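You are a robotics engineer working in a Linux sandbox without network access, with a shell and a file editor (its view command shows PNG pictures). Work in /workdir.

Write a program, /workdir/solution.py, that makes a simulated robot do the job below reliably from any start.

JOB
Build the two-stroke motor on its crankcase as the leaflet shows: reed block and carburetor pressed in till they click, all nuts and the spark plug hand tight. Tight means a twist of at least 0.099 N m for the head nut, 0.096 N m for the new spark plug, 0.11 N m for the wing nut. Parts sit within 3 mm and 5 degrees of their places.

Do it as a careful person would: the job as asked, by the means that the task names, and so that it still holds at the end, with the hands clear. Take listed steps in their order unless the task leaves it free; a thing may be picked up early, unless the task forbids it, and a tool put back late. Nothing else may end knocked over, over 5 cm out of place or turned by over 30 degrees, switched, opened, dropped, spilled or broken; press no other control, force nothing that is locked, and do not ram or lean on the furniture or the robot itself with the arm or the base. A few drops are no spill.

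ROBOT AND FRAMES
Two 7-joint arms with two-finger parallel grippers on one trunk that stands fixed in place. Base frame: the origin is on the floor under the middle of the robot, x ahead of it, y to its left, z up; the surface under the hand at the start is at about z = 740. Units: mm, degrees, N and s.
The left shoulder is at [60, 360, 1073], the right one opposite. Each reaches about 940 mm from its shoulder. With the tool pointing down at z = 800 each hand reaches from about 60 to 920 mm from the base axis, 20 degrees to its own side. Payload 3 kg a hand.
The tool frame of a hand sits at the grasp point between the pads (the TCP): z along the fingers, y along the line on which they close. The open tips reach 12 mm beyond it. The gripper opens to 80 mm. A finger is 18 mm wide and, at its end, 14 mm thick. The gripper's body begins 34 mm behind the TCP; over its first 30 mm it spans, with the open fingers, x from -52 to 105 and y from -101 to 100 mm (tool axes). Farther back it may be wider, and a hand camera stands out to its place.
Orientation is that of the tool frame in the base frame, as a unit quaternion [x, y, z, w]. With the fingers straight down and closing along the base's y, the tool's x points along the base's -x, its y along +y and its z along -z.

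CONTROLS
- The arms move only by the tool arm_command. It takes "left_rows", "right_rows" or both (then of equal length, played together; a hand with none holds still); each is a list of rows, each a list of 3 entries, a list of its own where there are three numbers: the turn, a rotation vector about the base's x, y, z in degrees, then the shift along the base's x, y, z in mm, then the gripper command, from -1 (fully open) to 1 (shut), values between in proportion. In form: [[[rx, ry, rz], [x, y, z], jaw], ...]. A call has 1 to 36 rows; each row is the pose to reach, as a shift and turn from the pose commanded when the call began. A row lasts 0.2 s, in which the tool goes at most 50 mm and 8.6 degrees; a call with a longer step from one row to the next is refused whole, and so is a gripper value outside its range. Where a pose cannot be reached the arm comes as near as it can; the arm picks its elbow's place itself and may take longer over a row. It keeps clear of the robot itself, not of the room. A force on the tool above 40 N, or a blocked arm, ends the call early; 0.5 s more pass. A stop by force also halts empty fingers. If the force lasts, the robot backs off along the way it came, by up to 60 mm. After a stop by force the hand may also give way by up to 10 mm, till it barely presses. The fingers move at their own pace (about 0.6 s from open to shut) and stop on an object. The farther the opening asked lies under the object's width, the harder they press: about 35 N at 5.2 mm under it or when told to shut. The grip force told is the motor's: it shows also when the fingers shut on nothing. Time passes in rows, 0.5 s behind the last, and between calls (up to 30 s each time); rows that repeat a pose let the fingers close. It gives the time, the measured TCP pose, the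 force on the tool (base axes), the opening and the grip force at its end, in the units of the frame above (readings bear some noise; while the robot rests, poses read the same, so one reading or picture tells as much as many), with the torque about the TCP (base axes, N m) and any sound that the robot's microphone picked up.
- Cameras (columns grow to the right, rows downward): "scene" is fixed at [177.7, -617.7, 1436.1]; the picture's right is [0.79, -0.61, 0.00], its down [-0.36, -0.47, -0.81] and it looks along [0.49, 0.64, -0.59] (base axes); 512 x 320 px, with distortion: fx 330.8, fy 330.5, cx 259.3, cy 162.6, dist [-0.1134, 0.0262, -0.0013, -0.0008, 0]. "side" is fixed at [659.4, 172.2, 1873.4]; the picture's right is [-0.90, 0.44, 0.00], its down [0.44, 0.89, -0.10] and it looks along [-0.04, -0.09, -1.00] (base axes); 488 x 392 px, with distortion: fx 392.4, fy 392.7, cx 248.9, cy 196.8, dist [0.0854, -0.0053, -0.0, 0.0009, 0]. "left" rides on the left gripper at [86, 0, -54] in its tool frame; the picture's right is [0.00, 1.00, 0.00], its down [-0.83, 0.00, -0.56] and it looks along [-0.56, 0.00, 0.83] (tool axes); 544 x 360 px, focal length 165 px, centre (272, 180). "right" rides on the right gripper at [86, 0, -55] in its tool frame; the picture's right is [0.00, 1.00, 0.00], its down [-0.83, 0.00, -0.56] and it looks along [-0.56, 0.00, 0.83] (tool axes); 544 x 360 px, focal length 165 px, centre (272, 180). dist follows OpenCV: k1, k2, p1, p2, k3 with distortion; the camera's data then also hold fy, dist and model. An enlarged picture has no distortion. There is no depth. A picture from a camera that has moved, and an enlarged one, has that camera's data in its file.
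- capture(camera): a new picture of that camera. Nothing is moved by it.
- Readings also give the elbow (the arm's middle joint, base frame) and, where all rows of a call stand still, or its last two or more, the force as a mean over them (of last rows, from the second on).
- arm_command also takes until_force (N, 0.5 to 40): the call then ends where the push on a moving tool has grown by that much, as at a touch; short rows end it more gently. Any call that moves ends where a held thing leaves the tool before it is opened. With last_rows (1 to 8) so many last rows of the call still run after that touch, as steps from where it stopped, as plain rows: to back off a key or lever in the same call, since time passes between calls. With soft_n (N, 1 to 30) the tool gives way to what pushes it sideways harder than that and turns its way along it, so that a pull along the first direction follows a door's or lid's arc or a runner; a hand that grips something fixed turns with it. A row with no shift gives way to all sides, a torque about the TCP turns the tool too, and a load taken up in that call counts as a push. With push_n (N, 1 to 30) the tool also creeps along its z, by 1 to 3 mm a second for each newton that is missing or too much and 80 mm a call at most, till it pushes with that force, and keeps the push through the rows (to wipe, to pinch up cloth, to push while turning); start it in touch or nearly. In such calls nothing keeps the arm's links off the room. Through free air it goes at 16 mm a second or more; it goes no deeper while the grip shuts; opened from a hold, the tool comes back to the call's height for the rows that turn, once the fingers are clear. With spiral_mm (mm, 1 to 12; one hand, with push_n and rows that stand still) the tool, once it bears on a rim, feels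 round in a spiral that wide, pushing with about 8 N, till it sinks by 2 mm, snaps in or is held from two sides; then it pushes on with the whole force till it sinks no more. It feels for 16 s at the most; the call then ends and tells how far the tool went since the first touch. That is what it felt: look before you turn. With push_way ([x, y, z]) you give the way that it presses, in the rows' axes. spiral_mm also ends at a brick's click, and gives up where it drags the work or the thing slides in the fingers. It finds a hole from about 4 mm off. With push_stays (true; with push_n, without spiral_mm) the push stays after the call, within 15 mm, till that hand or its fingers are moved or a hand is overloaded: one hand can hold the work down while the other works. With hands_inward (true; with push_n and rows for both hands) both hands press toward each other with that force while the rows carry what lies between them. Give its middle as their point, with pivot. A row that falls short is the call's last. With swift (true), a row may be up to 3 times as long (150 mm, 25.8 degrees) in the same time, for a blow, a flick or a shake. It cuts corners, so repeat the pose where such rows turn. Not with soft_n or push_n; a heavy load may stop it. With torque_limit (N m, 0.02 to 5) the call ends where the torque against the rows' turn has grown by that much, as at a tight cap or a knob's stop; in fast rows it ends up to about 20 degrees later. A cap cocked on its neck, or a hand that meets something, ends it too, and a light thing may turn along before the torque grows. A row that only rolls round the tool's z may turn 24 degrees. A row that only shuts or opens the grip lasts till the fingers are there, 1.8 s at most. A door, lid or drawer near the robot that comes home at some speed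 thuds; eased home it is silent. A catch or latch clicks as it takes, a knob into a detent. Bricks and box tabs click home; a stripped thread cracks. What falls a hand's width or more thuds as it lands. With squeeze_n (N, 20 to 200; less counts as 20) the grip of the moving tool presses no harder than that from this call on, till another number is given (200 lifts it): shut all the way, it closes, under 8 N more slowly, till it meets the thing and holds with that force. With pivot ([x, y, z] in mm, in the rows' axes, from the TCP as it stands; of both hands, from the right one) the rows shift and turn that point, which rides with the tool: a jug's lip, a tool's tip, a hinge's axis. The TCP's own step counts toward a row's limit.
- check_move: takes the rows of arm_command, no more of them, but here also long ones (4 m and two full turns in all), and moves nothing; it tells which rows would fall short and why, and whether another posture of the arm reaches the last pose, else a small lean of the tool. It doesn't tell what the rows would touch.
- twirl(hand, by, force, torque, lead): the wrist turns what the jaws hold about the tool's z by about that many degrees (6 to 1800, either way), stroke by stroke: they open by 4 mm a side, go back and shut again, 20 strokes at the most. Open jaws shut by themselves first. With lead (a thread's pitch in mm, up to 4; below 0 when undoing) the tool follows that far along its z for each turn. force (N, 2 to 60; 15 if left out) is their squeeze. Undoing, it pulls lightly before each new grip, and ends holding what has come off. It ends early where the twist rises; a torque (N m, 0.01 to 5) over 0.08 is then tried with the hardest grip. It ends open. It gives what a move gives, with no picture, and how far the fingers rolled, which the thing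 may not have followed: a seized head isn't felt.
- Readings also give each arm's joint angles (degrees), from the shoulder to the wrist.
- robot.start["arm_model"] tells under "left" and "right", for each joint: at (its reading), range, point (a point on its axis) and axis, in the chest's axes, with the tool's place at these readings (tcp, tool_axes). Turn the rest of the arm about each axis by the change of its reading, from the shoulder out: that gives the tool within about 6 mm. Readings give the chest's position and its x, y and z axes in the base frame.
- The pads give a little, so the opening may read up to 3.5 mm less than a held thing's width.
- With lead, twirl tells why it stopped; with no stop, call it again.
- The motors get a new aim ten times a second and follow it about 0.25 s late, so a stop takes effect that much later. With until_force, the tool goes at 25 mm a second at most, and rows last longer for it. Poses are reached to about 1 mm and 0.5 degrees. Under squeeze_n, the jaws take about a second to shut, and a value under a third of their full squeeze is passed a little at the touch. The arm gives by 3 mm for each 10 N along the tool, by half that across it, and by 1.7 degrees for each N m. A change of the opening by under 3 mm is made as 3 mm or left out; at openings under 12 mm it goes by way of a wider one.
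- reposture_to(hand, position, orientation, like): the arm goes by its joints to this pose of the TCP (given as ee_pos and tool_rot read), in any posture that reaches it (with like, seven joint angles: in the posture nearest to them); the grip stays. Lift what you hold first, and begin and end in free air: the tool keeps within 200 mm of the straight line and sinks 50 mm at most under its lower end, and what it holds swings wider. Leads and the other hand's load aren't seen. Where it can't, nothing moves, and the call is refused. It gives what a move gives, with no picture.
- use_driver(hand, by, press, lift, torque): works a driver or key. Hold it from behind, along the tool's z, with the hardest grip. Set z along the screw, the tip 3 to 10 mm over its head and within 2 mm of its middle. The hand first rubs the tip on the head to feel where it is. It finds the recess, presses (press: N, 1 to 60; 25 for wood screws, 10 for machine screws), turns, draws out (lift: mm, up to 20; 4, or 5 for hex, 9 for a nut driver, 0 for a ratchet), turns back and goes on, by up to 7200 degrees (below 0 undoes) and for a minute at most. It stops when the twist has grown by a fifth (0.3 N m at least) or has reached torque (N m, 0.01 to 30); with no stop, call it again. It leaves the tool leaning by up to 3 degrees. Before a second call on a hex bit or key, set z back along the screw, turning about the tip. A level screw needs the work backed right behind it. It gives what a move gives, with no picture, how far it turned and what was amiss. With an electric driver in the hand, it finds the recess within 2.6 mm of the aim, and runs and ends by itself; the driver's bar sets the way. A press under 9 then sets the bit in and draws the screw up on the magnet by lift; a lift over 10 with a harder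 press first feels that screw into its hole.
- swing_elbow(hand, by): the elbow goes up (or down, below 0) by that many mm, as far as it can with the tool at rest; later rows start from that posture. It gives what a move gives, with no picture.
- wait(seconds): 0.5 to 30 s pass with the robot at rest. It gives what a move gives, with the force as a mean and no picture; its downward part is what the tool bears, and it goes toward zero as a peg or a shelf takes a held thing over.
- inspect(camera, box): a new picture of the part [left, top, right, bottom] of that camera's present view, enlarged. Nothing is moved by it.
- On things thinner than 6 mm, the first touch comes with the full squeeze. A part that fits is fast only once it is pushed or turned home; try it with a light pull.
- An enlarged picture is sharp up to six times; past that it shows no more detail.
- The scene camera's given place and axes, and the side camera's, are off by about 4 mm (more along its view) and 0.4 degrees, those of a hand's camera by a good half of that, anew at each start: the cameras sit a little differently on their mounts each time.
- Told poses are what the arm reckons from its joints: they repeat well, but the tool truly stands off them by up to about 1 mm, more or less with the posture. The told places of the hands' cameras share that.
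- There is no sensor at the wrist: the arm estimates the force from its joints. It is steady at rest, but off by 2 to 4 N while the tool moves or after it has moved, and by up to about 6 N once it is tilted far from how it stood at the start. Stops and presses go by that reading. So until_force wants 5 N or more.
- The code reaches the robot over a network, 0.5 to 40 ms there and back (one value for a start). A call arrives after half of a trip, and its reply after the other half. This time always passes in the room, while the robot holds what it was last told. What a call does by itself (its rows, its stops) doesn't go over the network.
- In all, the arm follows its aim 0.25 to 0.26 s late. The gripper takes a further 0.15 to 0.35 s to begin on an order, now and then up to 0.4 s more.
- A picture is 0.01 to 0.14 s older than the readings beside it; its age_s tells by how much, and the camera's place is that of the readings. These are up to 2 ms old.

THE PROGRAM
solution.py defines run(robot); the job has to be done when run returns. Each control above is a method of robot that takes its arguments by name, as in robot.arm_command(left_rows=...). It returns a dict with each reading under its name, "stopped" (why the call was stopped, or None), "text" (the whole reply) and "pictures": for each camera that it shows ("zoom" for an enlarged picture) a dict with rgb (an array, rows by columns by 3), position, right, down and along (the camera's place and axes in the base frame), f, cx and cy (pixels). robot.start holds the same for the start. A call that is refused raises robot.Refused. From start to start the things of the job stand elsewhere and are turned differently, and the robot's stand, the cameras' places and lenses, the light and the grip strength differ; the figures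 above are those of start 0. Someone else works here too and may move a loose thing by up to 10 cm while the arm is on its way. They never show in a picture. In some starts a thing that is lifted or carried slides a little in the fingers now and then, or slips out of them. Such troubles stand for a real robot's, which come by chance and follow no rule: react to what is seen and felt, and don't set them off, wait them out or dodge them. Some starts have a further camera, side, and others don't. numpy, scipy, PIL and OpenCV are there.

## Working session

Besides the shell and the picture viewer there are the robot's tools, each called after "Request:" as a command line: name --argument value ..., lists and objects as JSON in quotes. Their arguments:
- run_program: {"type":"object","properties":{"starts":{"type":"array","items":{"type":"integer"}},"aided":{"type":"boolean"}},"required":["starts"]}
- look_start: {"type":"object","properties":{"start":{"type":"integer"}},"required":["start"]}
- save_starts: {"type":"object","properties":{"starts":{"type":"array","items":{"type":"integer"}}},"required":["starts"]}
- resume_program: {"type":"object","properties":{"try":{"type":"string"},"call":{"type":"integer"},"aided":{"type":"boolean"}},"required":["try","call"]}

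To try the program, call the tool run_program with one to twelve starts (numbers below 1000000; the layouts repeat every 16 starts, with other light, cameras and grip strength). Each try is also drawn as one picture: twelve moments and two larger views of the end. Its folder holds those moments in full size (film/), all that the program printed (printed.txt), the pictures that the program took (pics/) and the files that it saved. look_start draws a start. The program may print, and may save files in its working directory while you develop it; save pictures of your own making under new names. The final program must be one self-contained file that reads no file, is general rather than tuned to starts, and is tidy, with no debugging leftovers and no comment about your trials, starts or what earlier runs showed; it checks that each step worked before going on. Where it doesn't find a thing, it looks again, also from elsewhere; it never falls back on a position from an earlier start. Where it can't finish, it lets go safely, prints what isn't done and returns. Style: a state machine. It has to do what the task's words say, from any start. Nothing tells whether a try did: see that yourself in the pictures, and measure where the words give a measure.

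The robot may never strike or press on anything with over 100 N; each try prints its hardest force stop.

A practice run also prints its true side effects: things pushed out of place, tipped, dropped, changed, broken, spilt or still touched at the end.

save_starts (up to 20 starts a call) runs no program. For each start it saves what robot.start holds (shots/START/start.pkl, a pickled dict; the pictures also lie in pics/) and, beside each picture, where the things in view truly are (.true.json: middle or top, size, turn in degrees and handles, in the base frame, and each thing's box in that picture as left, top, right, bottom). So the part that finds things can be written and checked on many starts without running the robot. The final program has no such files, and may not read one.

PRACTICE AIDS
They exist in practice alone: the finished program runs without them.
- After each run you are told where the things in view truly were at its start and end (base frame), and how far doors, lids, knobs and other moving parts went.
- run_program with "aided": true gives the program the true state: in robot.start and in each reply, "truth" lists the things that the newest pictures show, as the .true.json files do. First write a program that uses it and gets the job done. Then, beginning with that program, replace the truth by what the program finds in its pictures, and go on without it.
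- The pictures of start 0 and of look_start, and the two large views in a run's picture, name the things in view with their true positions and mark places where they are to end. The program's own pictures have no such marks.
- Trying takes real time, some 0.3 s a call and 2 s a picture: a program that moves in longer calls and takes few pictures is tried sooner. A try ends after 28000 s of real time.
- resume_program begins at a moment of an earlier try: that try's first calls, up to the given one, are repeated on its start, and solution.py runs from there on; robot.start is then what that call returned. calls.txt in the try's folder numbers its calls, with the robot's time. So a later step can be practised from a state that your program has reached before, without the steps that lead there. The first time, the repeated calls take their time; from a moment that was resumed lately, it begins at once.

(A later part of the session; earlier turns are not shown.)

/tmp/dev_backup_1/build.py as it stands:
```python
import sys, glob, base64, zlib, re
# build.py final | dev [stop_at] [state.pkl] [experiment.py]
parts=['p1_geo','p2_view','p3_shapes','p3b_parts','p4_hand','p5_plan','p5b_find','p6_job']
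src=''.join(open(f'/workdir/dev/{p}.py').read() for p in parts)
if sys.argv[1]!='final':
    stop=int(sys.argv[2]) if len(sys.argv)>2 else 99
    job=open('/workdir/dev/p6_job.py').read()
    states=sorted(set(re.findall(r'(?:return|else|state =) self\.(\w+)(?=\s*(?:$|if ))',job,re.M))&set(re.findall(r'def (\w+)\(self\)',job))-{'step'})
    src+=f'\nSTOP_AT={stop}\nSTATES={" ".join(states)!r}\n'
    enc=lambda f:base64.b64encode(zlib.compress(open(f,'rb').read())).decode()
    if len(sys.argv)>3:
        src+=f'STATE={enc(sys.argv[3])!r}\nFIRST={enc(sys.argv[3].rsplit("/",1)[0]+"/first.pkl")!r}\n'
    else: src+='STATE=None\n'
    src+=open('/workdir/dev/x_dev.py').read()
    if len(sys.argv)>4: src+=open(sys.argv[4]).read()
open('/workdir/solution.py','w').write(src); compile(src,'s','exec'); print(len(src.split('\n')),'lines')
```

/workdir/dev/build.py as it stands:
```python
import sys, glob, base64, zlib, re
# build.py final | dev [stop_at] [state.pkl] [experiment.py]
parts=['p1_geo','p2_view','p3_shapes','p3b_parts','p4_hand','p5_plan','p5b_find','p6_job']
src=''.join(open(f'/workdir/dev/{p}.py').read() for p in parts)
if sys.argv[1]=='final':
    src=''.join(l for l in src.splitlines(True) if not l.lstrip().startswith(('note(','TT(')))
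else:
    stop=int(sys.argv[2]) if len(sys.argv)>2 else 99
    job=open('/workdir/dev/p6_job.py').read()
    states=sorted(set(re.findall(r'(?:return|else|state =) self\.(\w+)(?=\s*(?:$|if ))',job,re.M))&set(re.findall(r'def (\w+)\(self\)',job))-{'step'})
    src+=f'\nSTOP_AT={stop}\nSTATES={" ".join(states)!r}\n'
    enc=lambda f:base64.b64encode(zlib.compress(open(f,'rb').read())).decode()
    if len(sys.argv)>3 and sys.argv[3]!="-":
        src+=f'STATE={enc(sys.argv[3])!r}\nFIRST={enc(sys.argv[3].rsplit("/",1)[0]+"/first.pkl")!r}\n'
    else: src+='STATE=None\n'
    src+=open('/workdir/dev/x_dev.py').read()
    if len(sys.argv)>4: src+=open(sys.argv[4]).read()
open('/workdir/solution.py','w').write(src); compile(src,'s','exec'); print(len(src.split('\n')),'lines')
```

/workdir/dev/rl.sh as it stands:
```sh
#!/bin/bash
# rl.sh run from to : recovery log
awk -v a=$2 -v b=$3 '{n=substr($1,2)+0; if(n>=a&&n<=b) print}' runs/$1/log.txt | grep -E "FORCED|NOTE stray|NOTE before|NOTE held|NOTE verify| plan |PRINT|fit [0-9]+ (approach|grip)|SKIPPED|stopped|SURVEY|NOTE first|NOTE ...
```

```bash
cd /workdir; dev/rl.sh 051_start6 95 245 | grep -v "twirl" | sed -E 's/stops so far.*N//' | cut -c1-180 | head -44; dev/rl.sh 051_start6 420 450 | cut -c1-180;  dev/rl.sh 051_start6 625 660 | cut -c1-180 | grep -v held
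```

```text
[95] FORCED DROP base gasket [701.9 250.7 947.2]
[95] PRINT base gasket: dropped on purpose
[109] NOTE stray (699.87,261.23,761.53) y99.2 t0.3 [((0.79), '(699.98,261.21,761.88) y99.3 t0.3', 'base gasket'), ((0.79), '(699.98,261.21,761.87) y99.3 t0.3', 'base gasket'), ((0.
[109] plan left 36 (699.98,261.21,761.88) y99.3 t0.3 hold (0.00,0.00,12.70) y180.0 rock 0.0 yaw 180 rel 49.3 spot False base gasket -> base gasket 58 grounded 
[111] fit 186 approach GASKET (700.03,261.65,761.83) y99.2 t0.3 moved [0.05 0.44 -0.05 0. 0. -0.06] [0.78]
[115] fit 187 grip GASKET (699.95,260.99,760.83) y99.2 t0.3 moved [-0.08 -0.66 -1. 0. -0. 0.04] [0.77]
[117] arm_c l 1 {'squeeze_n': 20} [701.1, 261.4, 773.0] gap 23.2 17.5 t 242.9 
[117] PRINT base gasket: the grip missed it
[121] SURVEY base gasket 0
[148] NOTE stray (744.13,269.86,752.35) y98.1 t27.0 [((0.74), '(743.89,269.95,752.94) y98.1 t27.2', 'base gasket'), ((0.74), '(743.89,269.95,752.94) y98.1 t27.2', 'base gasket'), (
[148] plan left 53 (594.76,391.83,757.00) y-0.0 hold (0.00,0.00,13.44) y-165.0 t5.0 rock 0.0 yaw 225 rel 0.0 spot (534.84,140.00,739.00) y-90.0 washer -> washer 14.2 grounded makes
[151] fit 276 approach WASHER (594.27,392.21,757.00) y0.0 moved [0.17 -0.28 -0. 0. -0. 0. ] [0.76]
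[155] fit 277 grip WASHER (594.57,392.24,757.29) y-0.0 moved [0.3 0.03 0.29 0. -0. 0. ] [0.81]
[158] arm_c l 1 {'squeeze_n': 200.0, 'push_n': 4, 'push_way': [-0.0, -0.0, -1.0]} [594.2, 391.9, 770.7] gap 13.1 31.3 t 336.7 
[158] NOTE before [-0.88 0.13 13.23] plan [-1.17 0. 13.39]
[160] NOTE held [-0.88 -0.02 13.51] slid [0. -0.02 0.28] [0.06 0.18 -0. ] 0.77
[162] NOTE held [-0.9 -0.03 13.54] slid [-0.02 -0.01 0.04] [0.06 -0.02 -0. ] 0.79
[166] plan left 51 (603.51,342.63,757.00) y0.0 hold (0.00,0.00,13.44) y-165.0 t5.0 rock 0.0 yaw 210 rel 0.0 spot (534.84,-140.00,739.00) y-90.0 washer -> washer 14.2 grounded makes
[168] fit 280 approach WASHER (602.73,344.67,757.00) y-0.0 moved [-0.12 0.06 -0. 0. -0. -0. ] [0.75]
[172] fit 281 grip WASHER (602.95,344.56,757.48) y-0.0 moved [0.23 -0.11 0.47 0. -0. -0. ] [0.81]
[175] arm_c l 1 {'squeeze_n': 200.0, 'push_n': 4, 'push_way': [-0.0, -0.0, -1.0]} [602.7, 344.2, 770.9] gap 13.1 31.1 t 366.1 
[175] NOTE before [-1.08 -0.05 13.29] plan [-1.17 0. 13.39]
[177] NOTE held [-1.09 -0. 13.62] slid [-0.01 -0. 0.34] [-0.54 0.36 0. ] 0.78
[179] NOTE held [-1.11 -0.01 13.68] slid [-0.02 -0.01 0.06] [0.06 0.2 0. ] 0.78
[183] plan left 77 (612.58,293.14,757.00) y-0.0 hold (0.00,0.00,13.44) y-15.0 t5.0 rock 0.0 yaw 75 rel 0.0 spot (594.84,120.00,739.00) y-90.0 washer -> washer 14.2 grounded makeshi
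[185] fit 284 approach WASHER (611.61,294.90,757.01) y0.0 moved [0.35 -0.22 0. 0. 0. 0. ] [0.8]
[189] fit 285 grip WASHER (611.37,295.35,757.38) y-0.0 moved [-0.24 0.45 0.38 -0. -0. -0. ] [0.76]
[191] fit 286 grip WASHER (611.14,295.38,757.51) y-0.0 moved [-0.23 0.03 0.13 -0. -0. -0. ] [0.76]
[194] arm_c l 1 {'squeeze_n': 200.0, 'push_n': 4, 'push_way': [-0.0, -0.0, -1.0]} [611.5, 295.2, 771.4] gap 12.4 31.5 t 394.4 
[194] NOTE before [1.33 0.19 13.91] plan [1.17 -0. 13.39]
[196] NOTE held [1.32 -0.06 13.62] slid [-0.01 -0.06 -0.29] [0.01 -0.43 -0. ] 0.63
[198] NOTE held [1.3 0. 13.64] slid [-0.02 0.07 0.02] [-0.53 0.29 -0. ] 0.69
[202] PRINT base gasket: no hand can get at it
[204] SURVEY base gasket 0
[231] NOTE stray (745.77,271.15,751.64) y97.8 t25.5 [((0.75), '(745.75,271.19,752.15) y97.8 t25.5', 'base gasket'), ((0.75), '(745.75,271.20,752.16) y97.8 t25.5', 'base gasket'), (
[231] plan left 66 (745.75,271.19,752.15) y97.8 t25.5 hold (27.30,0.00,11.85) y90.0 t20.0 rock 0.0 yaw 300 rel 3.0 spot (534.84,-160.00,739.00) y-90.0 base gasket -> base gasket 23
[234] fit 377 approach GASKET (745.61,270.94,752.14) y97.8 t25.5 moved [-0.14 -0.25 -0.01 0. 0. -0.01] [0.83]
[238] fit 378 grip GASKET (745.27,271.02,751.98) y97.9 t25.5 moved [-0.34 0.08 -0.16 0. -0. 0.08] [0.78]
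[240] arm_c l 1 {'squeeze_n': 20} [746.9, 298.9, 759.0] gap 20.2 19.2 t 497.3 
[240] NOTE before [-4.88 27.02 7.82] plan [-4.05 27.3 11.14]
[242] NOTE held [-4.52 28.58 7.53] slid [0.36 1.28 -0.29] [0.11 0.62 0.04] 0.8
[243] PRINT base gasket: the arm fell short
[243] SKIPPED base gasket
[245] plan left 21 (820.52,203.61,739.00) y-99.0 hold (0.00,0.00,41.00) y0.0 rock 0.0 yaw 0 rel 19.5 spot False cylinder -> cylinder 58 
[421] fit 714 approach HEAD (534.07,39.48,739.64) y-30.2 moved [0.23 -0.35 -0.04 0. 0. -0.04] [0.72]
[425] fit 715 grip HEAD (534.55,39.67,738.82) y-30.2 moved [0.48 0.2 -0.82 0. 0. 0.03] [0.59]
[426] arm_c l 1 {'squeeze_n': 200.0} [534.2, 39.8, 755.5] gap 58.0 30.7 t 908.0 
[426] NOTE before [-0.15 0.28 16.38] plan [0. 0. 16.]
[428] NOTE held [-0.12 -0.03 16.4 ] slid [0.03 -0.03 0.03] [0.04 0.2 0.05] 0.59
[430] NOTE held [-0.21 -0.02 16.45] slid [-0.09 0.02 0.05] [0.02 -0.23 0.03] 0.49
[433] NOTE held [-0.23 -0.02 16.49] slid [-0.02 -0. 0.04] [0.01 -0.01 -0.02] 0.51
[435] NOTE first down to 30.92 False
[440] NOTE verify [0.09 0.09 -2.01] [0.73 0.79 0.06] 0.54
[440] plan left 9 (539.17,-141.42,757.67) y-0.0 hold (0.00,0.00,5.70) y-45.0 rock 0.0 yaw 105 rel 7.3 spot False washer -> washer 14.2 
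[442] fit 721 approach WASHER (530.81,-135.00,757.67) y0.0 moved [0.88 -0.17 0. -0. -0. 0. ] [0.44]
[446] fit 722 grip WASHER (529.72,-135.27,756.28) y0.0 moved [-1.1 -0.27 -1.4 0. 0. 0. ] [0.18]
[446] PRINT washer: it isn't between the fingers
[450] SURVEY washer 4
[628] plan left 1 (630.95,-110.79,739.67) y-20.7 hold (0.00,0.00,14.00) y30.0 rock 0.0 yaw 30 rel 0.0 spot False head nut -> head nut 13 
[630] fit 803 approach NUT (629.49,-110.35,739.67) y-18.5 moved [-0.14 -0.22 -0. 0. 0. 2.24] [0.79]
[634] fit 804 grip NUT (629.98,-109.95,738.75) y-18.6 moved [0.49 0.4 -0.92 0. 0. -0.09] [0.78]
[635] arm_c l 1 {'squeeze_n': 200.0} [629.5, -110.3, 753.5] gap 14.0 30.9 t 1265.5 
[635] NOTE before [-0.29 0.18 14.82] plan [0. 0. 14.]
[644] NOTE first down to 7.82 True
[645] arm_c l 2 {'push_n': 9, 'spiral_mm': 4, 'push_way': [-0.0, -0.0, -1.0]} [754.5, 53.2, 922.5] gap 14.0 31.0 t 1278.8 the left tool went since the first touch: [0.0, 0.0, 0.0] 
[645] NOTE spiral to 7.83 [-0.24 0.24]
[646] PRINT head nut: it doesn't find its way in
[655] NOTE first down to 7.95 True
[656] arm_c l 2 {'push_n': 9, 'spiral_mm': 4, 'push_way': [-0.0, -0.0, -1.0]} [754.4, 53.3, 922.8] gap 14.0 31.0 t 1290.5 the left tool went since the first touch: [0.0, 0.0, 0.0] 
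[656] NOTE spiral to 7.85 [-0.31 0.25]
[657] PRINT head nut: it doesn't find its way in
```

```bash
cd /workdir/dev; wc -l p*.py x_dev.py build.py; cat p6_job.py
```

```text
   190 p1_geo.py
   267 p2_view.py
   142 p3_shapes.py
   140 p3b_parts.py
   209 p4_hand.py
   147 p5_plan.py
   110 p5b_find.py
   683 p6_job.py
    19 pic.py
   124 x_dev.py
    18 build.py
  2049 total


# ---------------------------------------------------------------- the job

HOVER = 75.0
WORK_AREA = ((560, -360), (920, 360))
CALIBRATION_POSES = ((0, 0), (0, 75), (30, 0), (0, -75), (0, -150), (35, -160))
SURVEY_SHIFTS = ((0, 0), (-60, 110), (70, -90), (60, 130), (-80, -100))
SEARCH_ROLLS = (0, -130, 80)
ENGINE_BOX = [(x, y, z) for x, z in ((-50, 0), (135, 0), (-32, 95), (32, 95)) for y in (-38, 38)]
MAX_SETBACKS, MAX_STAGES, MAX_PRESSES = 8, 70, 3
SEATED = 2.6
TWIST = 0.16
WING_TRAVEL, WING_PITCH, WING_STROKE = 5.0, 0.8, 24.0
FORK_GAP, FORK_PLAY, FORK_STOP = 9.0, 18.0, 0.1

# Where fingertips can press the push fits home once a part is on: their gap, and the height over the part's seat.
PRESS_POINTS = {REED_BLOCK: (16, 21), CARB: (12, 42), WING: (38, 0)}


class Setback(Exception):
    """A stage didn't work out, but may on another go."""


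class Stuck(Exception):
    """The job can't go on."""


def around(shape, pose, border):
    points = apply(pose, shape.edges[:, :3])
    return np.vstack([points + border * way for way in np.vstack([np.eye(3), -np.eye(3)])[[0, 1, 3, 4]]])


def surely(stop):
    if stop:
        raise Setback(stop)


class Builder:
    """The state machine: each state is a method that does one stage and returns the state that follows."""

    def __init__(self, robot):
        self.sounds = []
        self.hands = [Hand(robot, side, self.sounds) for side in ("left", "right")]
        self.engine, self.fixtures, self.lost = {}, {}, {}
        self.loose, self.fitted, self.failed_plans = [], [], []
        self.plan = self.held = None
        self.thread_left = WING_TRAVEL
        self.stages = self.setbacks = self.surveys = self.searches = self.presses = self.torque_stops = self.slips = 0

    def run(self):
        state = self.find_crankcase
        while state is not None:
            self.stages += 1
            try:
                state = state()
            except (Setback, Stuck) as why:
                print(f"{self.step[0].name}: {why}")
                self.setbacks += 1
                state = self.give_up if isinstance(why, Stuck) or self.setbacks > MAX_SETBACKS else self.recover
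            if self.stages == MAX_STAGES:
                state = self.give_up

    # What is known

    @property
    def step(self):
        return STEPS[min(len(self.fitted), len(STEPS) - 1)]

    @property
    def wanted(self):
        return [kind for kind, _ in STEPS[len(self.fitted):]]

    def bench(self, hand):
        return self.engine[hand][2, 3] - DECK_HEIGHT

    def motor_solids(self, hand):
        return [solid.placed(self.engine[hand]) for solid in self.motor().solids]

    def motor(self):
        """The crankcase and what is on it as one shape."""
        edges = [moved_edges(thing.kind.shape.edges, thing.pose) for thing in self.fitted if thing.kind.finish != "screw"]
        return Shape([CRANKCASE.edges, *edges],
                     CRANKCASE.solids + [solid for thing in self.fitted for solid in thing.solids], 360, 2.0, 0.1)

    def terrain(self, hand, things):
        """The bench with the motor, the fixtures and the given things on it."""
        solids = self.motor_solids(hand) + [solid for thing in things for solid in thing.solids]
        solids += [solid for shape, pose in self.fixtures.items() for solid in shape.placed(pose)]
        return Terrain(solids, min(map(self.bench, self.hands)) - 0.5)

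    def others(self, thing):
        return [other for other in self.loose if other is not thing]

    def lose(self, thing, place):
        self.loose, self.lost[thing.kind.part] = self.others(thing), np.array([*place[:2], self.bench(self.hands[0])])

    def missing(self):
        """The parts that have been lost and not seen since."""
        return [part for part in self.lost if room_for(part, self.loose, self.wanted)]

    def seat(self, hand):
        """Where the present step's part belongs."""
        return self.engine[hand] @ frame(self.step[1])

    def open_fits(self):
        """How many of the push fits up to the present step haven't clicked home, or have popped out again."""
        due = sum(kind.finish == "press" for kind, _ in STEPS[:len(self.fitted) + 1])
        return due - self.sounds.count("snap") + self.sounds.count("pop")

    @property
    def tight(self):
        """A single stop at the torque may be a chance snag; two in a row are the seat."""
        return self.torque_stops >= 2

    def holding(self):
        return self.held is not None and self.plan.hand.gap > self.plan.grip.width - self.plan.grip.give

    def check_hold(self):
        if not self.holding():
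            raise Setback("it slipped out")

    def height(self):
        """How far the held part is above its seat."""
        hand = self.plan.hand
        return (hand.pose @ self.held @ inverse(self.plan.righting) - self.seat(hand))[2, 3]

    def target(self, height):
        """The tool's pose that holds the part so high over where it is to go."""
        plan = self.plan
        seat = self.seat(plan.hand) if plan.spot is None else plan.spot
        wanted = shifted(seat @ frame(yaw=plan.yaw) @ plan.righting, height * UP)
        if plan.thing.kind.shape.period <= 60:
            wanted = frame(wanted[:3, 3], yaw_of(wanted @ plan.hold @ self.held))
        return wanted @ inverse(self.held)

    # Getting about

    def travel(self, hand, goal):
        """Takes the other hand out of the way, and this one to the goal."""
        for other in self.hands:
            if other is not hand and norm((other.pose - other.rest)[:3, 3]) > 20:
                self.cross(other, other.rest)
        self.cross(hand, goal)

    def cross(self, hand, goal):
        """Goes up, across and down to the goal, or as near above it as is safe."""
        laden = self.held is not None and hand is self.plan.hand
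        terrain, start = self.terrain(hand, self.others(self.plan.thing if laden else None)), hand.pose

        def room(pose):
            below = terrain.headroom(apply(pose @ self.held, self.plan.thing.kind.shape.hull))[-1] if laden else math.inf
            return min(below, headroom(hand, pose, FULL_GAP, terrain)[-1])

        def lifted(pose, height):
            return hand.within_reach(shifted(pose, (height - pose[2, 3]) * UP), 4)

        goal = shifted(goal, max(0.0, 3 - room(goal)) * UP)
        height = max(start[2, 3], goal[2, 3])
        level = hand.route(lifted(start, height), lifted(goal, height), 40)
        height += max(0.0, 15 - min(map(room, level)))
        surely(hand.move(lifted(start, height), lifted(goal, height), hand.within_reach(goal, 4)))

    def upright_at(self, place, gap):
        """The hand, and its upright pose, that get best to this place in the crankcase's frame."""
        terrain = self.terrain(self.hands[0], self.loose)
        ways = [(hand, frame(apply(self.engine[hand], place), yaw, 180)) for hand in self.hands for yaw in range(0, 360, 15)]
        return min(ways, key=lambda way: strain(way[0], shifted(way[1], 6 * UP), gap, terrain)[0])

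    # Looking

    def register(self, hand):
        """Brings the hand's idea of the crankcase's place up to date."""
        top = self.seat(hand)[:3, 3] + (self.step[0].entry - 12) * UP
        view = hand.look(top + square(45, 45))
        if self.held is not None:
            view.blockers += self.plan.thing.kind.shape.placed(view.tool @ self.held, 1.5)
        spread = np.array([0.1, 0.1, 0.05, 0.01, 0.01, 0.05])
        self.engine[hand] = fit([view], self.motor(), self.engine[hand], spread, (4, 3, 2, 1.5))

    def study_hold(self):
        """Looks where the part now lies in the fingers."""
        self.check_hold()
        plan = self.plan
        shape = plan.grip.held_shape or plan.thing.kind.shape
        view = plan.hand.look(around(shape, plan.hand.pose @ self.held, 5))
        step, small = 0.5 * shape.step, shape.radius < 10
        turn = min(6.0, math.degrees(2.5 * step / shape.radius))
        poses = [view.tool @ frame(pitch=turn * pitch, roll=turn * roll) @ self.held
                 for pitch in (0, -1, 1, -2, 2, -3, 3) for roll in (0, -1, 1)]
        shifts = grid(step, (0, 0) if small else (-4, 4), (-2.5, 2.5), (-3, 12))
        spread = np.array([0.1 if small else 1.0, 1, 3, 2, 2, 1.5 if shape.period else 0.01])
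        pose, clear = track(view, shape, poses, shifts, step, spread, view.tool)
        held = inverse(view.tool) @ pose
        note("held", held[:3, 3], "slid", (held - self.held)[:3, 3], turn_between(self.held, held), clear)
        if clear > 0.25:
            self.held = held

    def seen_on_guide(self, low, high):
        """The pose in which the present part is seen between these heights over its seat; None if it isn't."""
        hand, kind = self.plan.hand, self.step[0]
        seat = self.seat(hand) @ frame(yaw=self.plan.yaw)
        view = hand.look(np.vstack([around(kind.shape, shifted(seat, height * UP), 8) for height in (max(low, 0), high - 8)]))
        view.blockers += self.motor_solids(hand)
        turning = kind.finish in ("screw", "spin")
        poses = [turned(seat, yaw) for yaw in (yaw_steps(kind.shape, 0.8) if turning else [0])]
        found, clear = track(view, kind.shape, poses, grid(0.7, (0, 0), (0, 0), (low, high)), 0.7,
                             np.array([0.1, 0.1, high, 0.5, 0.5, 90 if turning else 1]), np.eye(4))
        note("verify", (inverse(seat) @ found)[:3, 3], turn_between(seat, found), clear)
        there = clear > 0.75 * kind.clear and (found - seat)[2, 3] > -SEATED and has_tint(view, kind, found)
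        return found if there else None

    def wing_nut(self, height):
        """The wing nut's pose on its stud."""
        hand = self.plan.hand
        pose = frame(self.seat(hand)[:3, 3] + height * UP)
        view = hand.look(around(WING_NUT, pose, 5))
        _, pose = peaks(view, WING_NUT, pose, 1, 0.5)[0]
        pose = fit([view], WING_NUT, pose, np.array([0.5, 0.5, 0.3, 0.01, 0.01, 10]), (4, 3, 2))
        note("wing nut", (pose - self.seat(hand))[:3, 3], yaw_of(pose), clarity(view, WING_NUT, pose))
        if (clarity(view, WING_NUT, pose) or 0) < 0.2:
            raise Setback("it isn't seen on its stud")
        return pose

    # The states: getting to know the bench

    def find_crankcase(self):
        views = [hand.first_view for hand in self.hands]
        for back, aside in SURVEY_SHIFTS:
            clear, pose = best_sighting(views, CRANKCASE, WORK_AREA, BENCH_HEIGHT + DECK_HEIGHT, 120)
            if clear > 0.3:
                break
            for hand in self.hands:
                hand.move(frame((520 + back, hand.sign * (260 + aside), 1130), pitch=187))
            corners = [(x, y, BENCH_HEIGHT) for x, y in itertools.product(*zip(*WORK_AREA))]
            views = [hand.look(corners, 2) for hand in self.hands]
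        else:
            raise Stuck("the crankcase isn't in sight")
        self.engine = {hand: pose for hand in self.hands}
        behind = (pose[:2, 3] + (80, -120), pose[:2, 3] + (320, 360))
        self.fixtures[LEAFLET] = best_sighting(views, LEAFLET, behind, BENCH_HEIGHT, 50)[1]
        return self.calibrate_cameras

    def calibrate_cameras(self):
        for hand in self.hands:
            poses, views = [], []
            for lean, roll in CALIBRATION_POSES:
                pose = hand.leaning(apply(self.engine[hand], (30, 0, 30)), lean, roll) @ frame((0, 0, -125))
                self.travel(hand, hand.within_reach(pose, 15))
                poses.append(hand.pose)
                views.append(hand.look(apply(self.engine[hand], ENGINE_BOX)))
            hand.settle_mount(poses, views)
            _, pose = peaks(views[0], CRANKCASE, self.engine[hand], 14, 2, 12)[0]
            hand.correction, self.engine[hand] = calibrate(views, CRANKCASE, pose)
            if np.median([clarity(view, CRANKCASE, self.engine[hand]) or 0 for view in views]) < 0.35:
                raise Stuck("the crankcase isn't where it seemed to be")
        return self.survey

    def survey(self):
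        """Looks over both halves of the bench for the parts that are still to go on, each time from elsewhere."""
        back, aside = SURVEY_SHIFTS[self.surveys % len(SURVEY_SHIFTS)]
        sights = []
        for hand in self.hands[::-1]:
            hand.asked_gap = FULL_GAP
            middle = self.engine[hand][:3, 3] + (5 + 0.7 * back, hand.sign * (250 + 0.7 * aside), -DECK_HEIGHT)
            pose = frame(pitch=187)
            self.travel(hand, shifted(pose, middle + (-90, hand.sign * 0.3 * aside, 380) - (pose @ hand.mount)[:3, 3]))
            view = hand.look(middle + [(x, y, 0) for x in (-235, 210) for y in (-235, 235)], 4)
            sights.append((view, (middle[:2] - 240, middle[:2] + 240), middle[2]))
        for shape in (BOARD, RACK):
            clear, pose = max((seen for view, area, bench in sights for seen in sightings(view, shape, area, bench, 3)),
                              key=lambda seen: seen[0])
            if clear > 0.5 and shape not in self.fixtures:
                self.fixtures[shape] = frame((*pose[:2, 3], min(map(self.bench, self.hands))), yaw_of(pose))
        wanted, ground = self.wanted, self.terrain(self.hands[0], [])
        seen = [(0.0, thing) for thing in self.loose]
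        for sight, kind in itertools.product(sights, dict.fromkeys(wanted)):
            seen += things_seen(*sight, kind, wanted.count(kind), ground)
        self.loose = sort_out(seen, wanted)
        self.surveys += 1
        return self.choose

    def strays(self, hand, part, poses, middle, half):
        """Looks from these poses for a part within `half` of the middle; tells the likeliest finds first."""
        views, engine = [], self.engine[hand]
        for pose in poses:
            self.travel(hand, pose)
            views.append(hand.look(middle + square(half, half) * 1.2, 4 if half > 100 else None))
            views[-1].blockers += self.motor_solids(hand) + LEAFLET.placed(self.fixtures[LEAFLET])
        seen = strays_seen(views, (middle[:2] - half, middle[:2] + half), self.bench(hand), part, self.terrain(hand, self.loose))
        known = [thing for thing in self.loose if thing.kind.part.tint.red == part.tint.red]
        known += [Thing(thing.kind, engine @ thing.pose) for thing in self.fitted if thing.kind is part]
        known += [Thing(HEAD_NUT, engine @ frame((*bolt, 0))) for bolt in BOLTS if part.shape.radius < 10]
        return sorted(((score, thing) for score, thing in seen if all(apart(thing, other) for other in known)),
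                      key=lambda find: -find[0])

    def search(self):
        """Looks round the place where a part was lost, each time from elsewhere, and then closely at what it finds."""
        part = self.missing()[0]
        place = self.lost[part]
< truncated lines 314-390 >
...cheapest(self.to_seat(there, terrain))
                              or part.stands and self.cheapest(self.to_spot(there, terrain, part, spot)) for yaw, there in laid.items()}
                    plans = self.to_spot(thing, terrain, kind, spot, [yaw for yaw in laid if onward[yaw]])
                    plan = self.cheapest(replace(plan, cost=plan.cost + onward[plan.yaw].cost) for plan in plans)
                if plan:
                    return plan
        return None

    def approach(self):
        """Goes over the part and takes a close look at it."""
        plan = self.plan
        hand, thing, shape = plan.hand, plan.thing, plan.thing.kind.shape
        hand.asked_gap = FULL_GAP
        self.travel(hand, shifted(plan.grasp, HOVER * UP))
        view = hand.look(np.vstack([around(shape, turned(thing.pose, yaw), 10) for yaw in (0, 180)]))
        _, pose = peaks(view, shape, thing.pose, 10, 0.6 * shape.step, 60 if shape.period == 60 else 24)[0]
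        pose = fit([view], shape, pose, lying(shape, 3, 0.05, 8))
        if (clarity(view, shape, pose) or 0) < 0.8 * thing.kind.clear or not has_tint(view, thing.kind, pose):
            self.lose(thing, thing.pose[:3, 3])
            raise Setback(f"the {thing.kind.name} isn't where it was")
        thing.pose = pose
        if shape is CYLINDER and exhaust_shown(view, turned(pose, 180)) > exhaust_shown(view, pose):
            thing.pose = turned(pose, 180)
            self.setbacks += 1
            return self.choose
        return self.grip

    def grip(self):
        plan = self.plan
        hand, thing, shape = plan.hand, plan.thing, plan.thing.kind.shape
        hand.set_gap(plan.grip.open_gap)
        surely(hand.move(shifted(plan.grasp, 35 * thing.pose[:3, 2]), pace=20))
        stop = hand.move(shifted(plan.grasp, 2.5 * plan.grounded * UP), pace=4, until_force=10)
        if (hand.pose - plan.grasp)[2, 3] > 3 + 2.5 * plan.grounded:
            surely(stop)
        for tries_left in (1, 0):
            view = hand.look(around(shape, thing.pose, 4))
            pose, clear = track(view, shape, [thing.pose], square(0.4 * shape.step, 3), 0.4 * shape.step,
                                lying(shape, 3, 2, 3), np.eye(4))
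            if clear < 0.25:
                raise Setback("it isn't between the fingers")
            thing.pose = pose
            off = (plan.grasp - view.tool)[:3, 3] * (1, 1, 0)
            if norm(off) < 0.9 or not tries_left:
                break
            hand.move(shifted(hand.aim, off), until_force=8)
        looked_from, pressing = hand.pose, {}
        if plan.grounded and hand.move(shifted(hand.aim, -6 * UP), pace=1, until_force=6):
            pressing = {"push_n": 4, "push_way": (-UP).tolist()}
            hand.command([np.zeros(6)] * 3, **pressing)
        hand.set_gap(0, squeeze_n=plan.grip.squeeze, **pressing)
        if not -plan.grip.give < hand.gap - plan.grip.width < 2 + 0.4 * abs(plan.rock):
            raise Setback("the grip missed it")
        self.held = inverse(shifted(view.tool, plan.grounded * (hand.pose - looked_from)[2, 3] * UP)) @ thing.pose
        note("before", self.held[:3, 3], "plan", inverse(plan.hold)[:3, 3])
        self.held[1, 3] = (frame(roll=-plan.rock) @ inverse(plan.hold))[1, 3]
        surely(hand.move(shifted(hand.pose, 25 * UP), pace=6))
        self.study_hold()
        return self.carry

    def carry(self):
        plan = self.plan
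        self.travel(plan.hand, self.target(35 + plan.thing.kind.entry * (plan.spot is None)))
        self.study_hold()
        return self.insert if plan.spot is None else self.set_down

    def set_down(self):
        plan = self.plan
        hand, thing = plan.hand, plan.thing
        surely(hand.move(self.target(24), pace=12))
        hand.move(self.target(-3), pace=1.5, until_force=6)
        self.check_hold()
        pose = hand.pose @ self.held @ inverse(plan.righting)
        thing.kind, thing.pose = plan.becomes, frame((*pose[:2, 3], plan.spot[2, 3]), yaw_of(pose))
        self.let_go(40)
        return self.choose

    def let_go(self, rise):
        hand = self.plan.hand
        hand.set_gap(self.plan.grip.open_gap)
        self.held = None
        surely(hand.move(shifted(hand.pose, rise * UP), pace=10))

    # The states: fitting it

    def insert(self):
        """Threads the part onto its studs or into its hole, and lowers it as far as the hand may go."""
        plan = self.plan
        hand, kind = plan.hand, self.step[0]
        self.register(hand)
        surely(hand.move(self.target(kind.entry + 8), pace=12))
        self.study_hold()
        surely(hand.move(self.target(kind.entry + 3), pace=3))
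        room = headroom(hand, self.target(0), plan.grip.open_gap, self.terrain(hand, self.others(plan.thing)))[0]
        sunk = (inverse(plan.hold) - self.held)[2, 3] if kind.release[0] else 0.0
        plan.release = max(kind.release[0] + sunk, 1 - room, 0)
        bottom = plan.release or -2.0
        stop = hand.move(self.target(max(kind.entry - 6, bottom)), pace=0.8, until_force=6)
        self.check_hold()
        note("first down to", self.height(), stop is not None)
        if stop and self.height() > kind.entry - 1.8:
            hand.command([np.zeros(6)] * 2, push_n=9, spiral_mm=4, push_way=(-UP).tolist())
            self.check_hold()
            note("spiral to", self.height(), (hand.pose - self.target(0))[:2, 3])
            if self.height() > kind.entry - 1.8 and not hand.move(shifted(hand.aim, 8 * UP), pace=1, until_force=9):
                raise Setback("it doesn't find its way in")
        if kind.finish == "screw":
            return self.screw if kind is not SPARK_PLUG else self.release
        if self.height() > bottom + 1:
            hand.move(shifted(hand.aim, (bottom - self.height()) * UP), pace=2, until_force=10)
            self.check_hold()
        note("down to", self.height(), "of", plan.release)
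        if kind.finish == "press":
            hand.push_down(25)
        elif self.height() > plan.release + 2.5:
            raise Setback("it sticks on the way down")
        return self.release

    def release(self):
        self.let_go(35 + max(0.0, self.step[0].entry - self.plan.release))
        return self.verify

    def verify(self):
        """Looks whether the part is on its seat, and what it still needs."""
        plan = self.plan
        hand, kind = plan.hand, self.step[0]
        hand.set_gap(FULL_GAP)
        pose = self.seen_on_guide(-4, kind.entry + 3 if kind.finish != "drop" else 8)
        for roll in (-120, 20):
            if pose is None:
                self.travel(hand, hand.leaning(self.seat(hand)[:3, 3] + (kind.entry + 60) * UP, 0, roll))
                pose = self.seen_on_guide(-4, kind.entry + 3)
        if pose is None:
            self.lose(plan.thing, self.seat(hand)[:3, 3])
            self.plan = None
            raise Setback("it isn't on the motor")
        plan.thing.kind, plan.thing.pose = kind, pose
        seated = (pose - self.seat(hand))[2, 3] < SEATED
        unclicked = self.open_fits() > 0 or kind.finish == "press" and not seated
        if kind in PRESS_POINTS and unclicked and self.presses < MAX_PRESSES:
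            return self.press_home
        self.presses = 0
        if kind.finish == "screw" and not (self.tight and seated):
            return self.regrip
        if kind.finish == "spin" and not self.tight:
            return self.run_down
        if not seated:
            self.plan = None
            raise Setback("it isn't down on its seat")
        self.engine[hand] = shifted(self.engine[hand], 0.4 * (pose - self.seat(hand))[2, 3] * UP)
        self.loose.remove(plan.thing)
        self.fitted.append(Thing(kind, frame(self.step[1], plan.yaw)))
        self.stages, self.setbacks, self.failed_plans = 0, 0, []
        return self.choose

    def regrip(self):
        """Sets the open fingers upright round the hexagon of a part that stands in or on its thread."""
        plan, kind = self.plan, self.step[0]
        height = (plan.thing.pose - self.seat(plan.hand))[2, 3]
        tip, gap = (14, 28) if kind is SPARK_PLUG else (2, 25)
        plan.hand, goal = self.upright_at(self.step[1] + (height + tip + TIP) * UP, gap)
        hand = plan.hand
        self.travel(hand, shifted(goal, 55 * UP))
        hand.set_gap(gap)
        self.register(hand)
        goal[:2, 3] = self.seat(hand)[:2, 3]
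        surely(hand.move(goal, pace=4, until_force=8))
        if self.tight:
            hand.twirl(-360, lead=-1.0)
        return self.screw

    def twist(self, by, squeeze, **options):
        stop = self.plan.hand.twirl(by, squeeze, torque=TWIST, **options)
        self.torque_stops = self.torque_stops + 1 if "torque" in str(stop) else self.torque_stops if stop else 0
        return stop

    def screw(self):
        self.held, self.torque_stops = None, 0
        for _ in range(7):
            stop = self.twist(1800, 15, lead=1.0)
            if self.tight:
                return self.release
            if "torque" not in str(stop):
                surely(stop)
        raise Setback("it doesn't come tight")

    def press_home(self):
        """Presses on the topmost part with the fingertips, so that the push fits under it click."""
        gap, height = PRESS_POINTS[self.step[0]]
        hand, top = self.upright_at(self.step[1] + (height + TIP) * UP, gap)
        self.plan.hand = hand
        self.travel(hand, shifted(top, 55 * UP))
        hand.set_gap(gap)
        hand.move(shifted(top, 4 * UP), pace=5, until_force=8)
        hand.push_down(25 + 3 * self.presses)
        self.presses += 1
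        hand.move(shifted(top, 12 * UP), pace=3)
        hand.move(shifted(top, 55 * UP))
        return self.verify

    def stroke_from(self, height, yaw, least):
        """The tool's pose over the stud, at this yaw or its opposite, from which it can turn at least so far
        clockwise, and how far it can."""
        hand = self.plan.hand
        last = turned(hand.leaning(self.seat(hand)[:3, 3] + height * UP, 0, sum(hand.roll_range) / 2), -100)
        turn = (yaw - yaw_of(last) - least) % 180 + least
        return turned(last, turn), turn

    def run_down(self):
        """Runs the wing nut nearly down in the loose fork of the fingers: a firm grip would lever the carburetor out."""
        hand, nut = self.plan.hand, self.plan.thing
        self.thread_left = max(self.thread_left, (nut.pose - self.seat(hand))[2, 3] - 1.5)
        if self.thread_left < FORK_STOP + 0.05:
            return self.tighten
        self.travel(hand, self.stroke_from(self.thread_left + 22 + TIP, yaw_of(hand.pose), 0)[0])
        hand.set_gap(FORK_GAP, squeeze_n=200)
        nut.pose = self.wing_nut(self.thread_left)
        while self.thread_left > FORK_STOP + 0.05:
            start, room = self.stroke_from(self.thread_left + 11 + TIP, yaw_of(nut.pose), FORK_PLAY + 10)
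            turn = min(room - FORK_PLAY, 360 * (self.thread_left - FORK_STOP) / WING_PITCH)
            hand.settle(shifted(start, 11 * UP), 0.6)
            surely(hand.move(start, pace=3, until_force=6))
            hand.move(turned(start, -turn - FORK_PLAY))
            hand.move(shifted(hand.aim, 12 * UP), pace=6)
            before, nut.pose = nut.pose, self.wing_nut(self.thread_left - WING_PITCH * turn / 360)
            lag = (turn - yaw_of(before) + yaw_of(nut.pose) + 20) % 180 - 20
            note("turned by", turn - lag, "lag", lag)
            self.thread_left -= WING_PITCH * (turn - lag) / 360
            if lag > 15:
                break
        return self.tighten

    def tighten(self):
        """One short stroke on the wing nut, from a well-centred grip on the wings' ends or, if that slips, their faces."""
        hand, nut, height = self.plan.hand, self.plan.thing, max(0, self.thread_left)
        gap, tip, across, squeeze = (42, 6, 90, 40) if self.slips < 2 else (12, 9.8, 0, 15)
        expected, open_fits = yaw_of(nut.pose), self.open_fits()
        self.travel(hand, self.stroke_from(height + 22 + TIP, expected + across, 45)[0])
        hand.set_gap(gap)
        seen = [self.wing_nut(height)]
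        start, _ = self.stroke_from(height + tip + TIP, yaw_of(seen[0]) + across, 45)
        hand.move(shifted(start, (hand.pose - start)[2, 3] * UP))
        surely(hand.move(start, pace=4, until_force=8))
        seen.append(self.wing_nut(height))
        lags = [wrapped(yaw_of(pose) - expected, 180) for pose in seen]
        lag = float(np.median([0, *lags]))
        start = turned(start, lag - lags[0])
        start[:2, 3] = seen[-1][:2, 3]
        hand.settle(start, 0.25)
        turn = WING_STROKE / 3 if self.twist(WING_STROKE, squeeze) else WING_STROKE
        nut.pose = turned(nut.pose, lag - turn)
        self.thread_left -= WING_PITCH * (turn - lag) / 360
        self.slips += lag > 0.6 * WING_STROKE
        hand.set_gap(gap)
        TT(self, hand)
        surely(hand.move(shifted(hand.pose, 20 * UP)))
        return self.release if self.tight or self.open_fits() > max(0, open_fits) else self.tighten

    # The states: troubles and the end

    def recover(self):
        """Backs away after a setback. A part that is still held gets another go, or is put back."""
        plan = self.plan
        if plan is None:
            return self.survey if LEAFLET in self.fixtures and self.hands[1].calibrated else self.calibrate_cameras
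        hand = plan.hand
        if self.holding():
            if self.setbacks % 3 == 0:
                plan.put_back()
            return self.carry
        lost, self.held = self.held is not None, None
        if not lost:
            self.failed_plans.append(plan)
            hand.set_gap(max(hand.gap, plan.grip.open_gap))
        over_seat = plan.spot is None and norm((hand.pose - self.seat(hand))[:2, 3]) < 45
        hand.move(hand.within_reach(shifted(hand.pose, 50 * UP), 4), pace=15)
        if over_seat:
            return self.verify
        if lost:
            self.lose(plan.thing, (2 * hand.pose + plan.thing.pose)[:3, 3] / 3)
        self.plan = None
        return self.choose if lost else self.survey

    def give_up(self):
        if self.holding():
            hand = self.plan.hand
            self.plan.put_back()
            with contextlib.suppress(Setback):
                self.cross(hand, self.target(30))
            hand.move(shifted(hand.pose, -250 * UP), pace=4, until_force=8)
            with contextlib.suppress(Setback):
                self.let_go(50)
        print("Not done:", ", ".join(kind.name for kind in self.wanted))
        return self.finish

    def finish(self):
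        self.held = None
        for hand in self.hands if self.engine else ():
            with contextlib.suppress(Setback):
                self.cross(hand, hand.rest)
        if len(self.fitted) == len(STEPS):
            print("The motor is built." if self.open_fits() <= 0 else "Not done: a push fit hasn't clicked home.")
        return None


def run(robot):
    Builder(robot).run()
```

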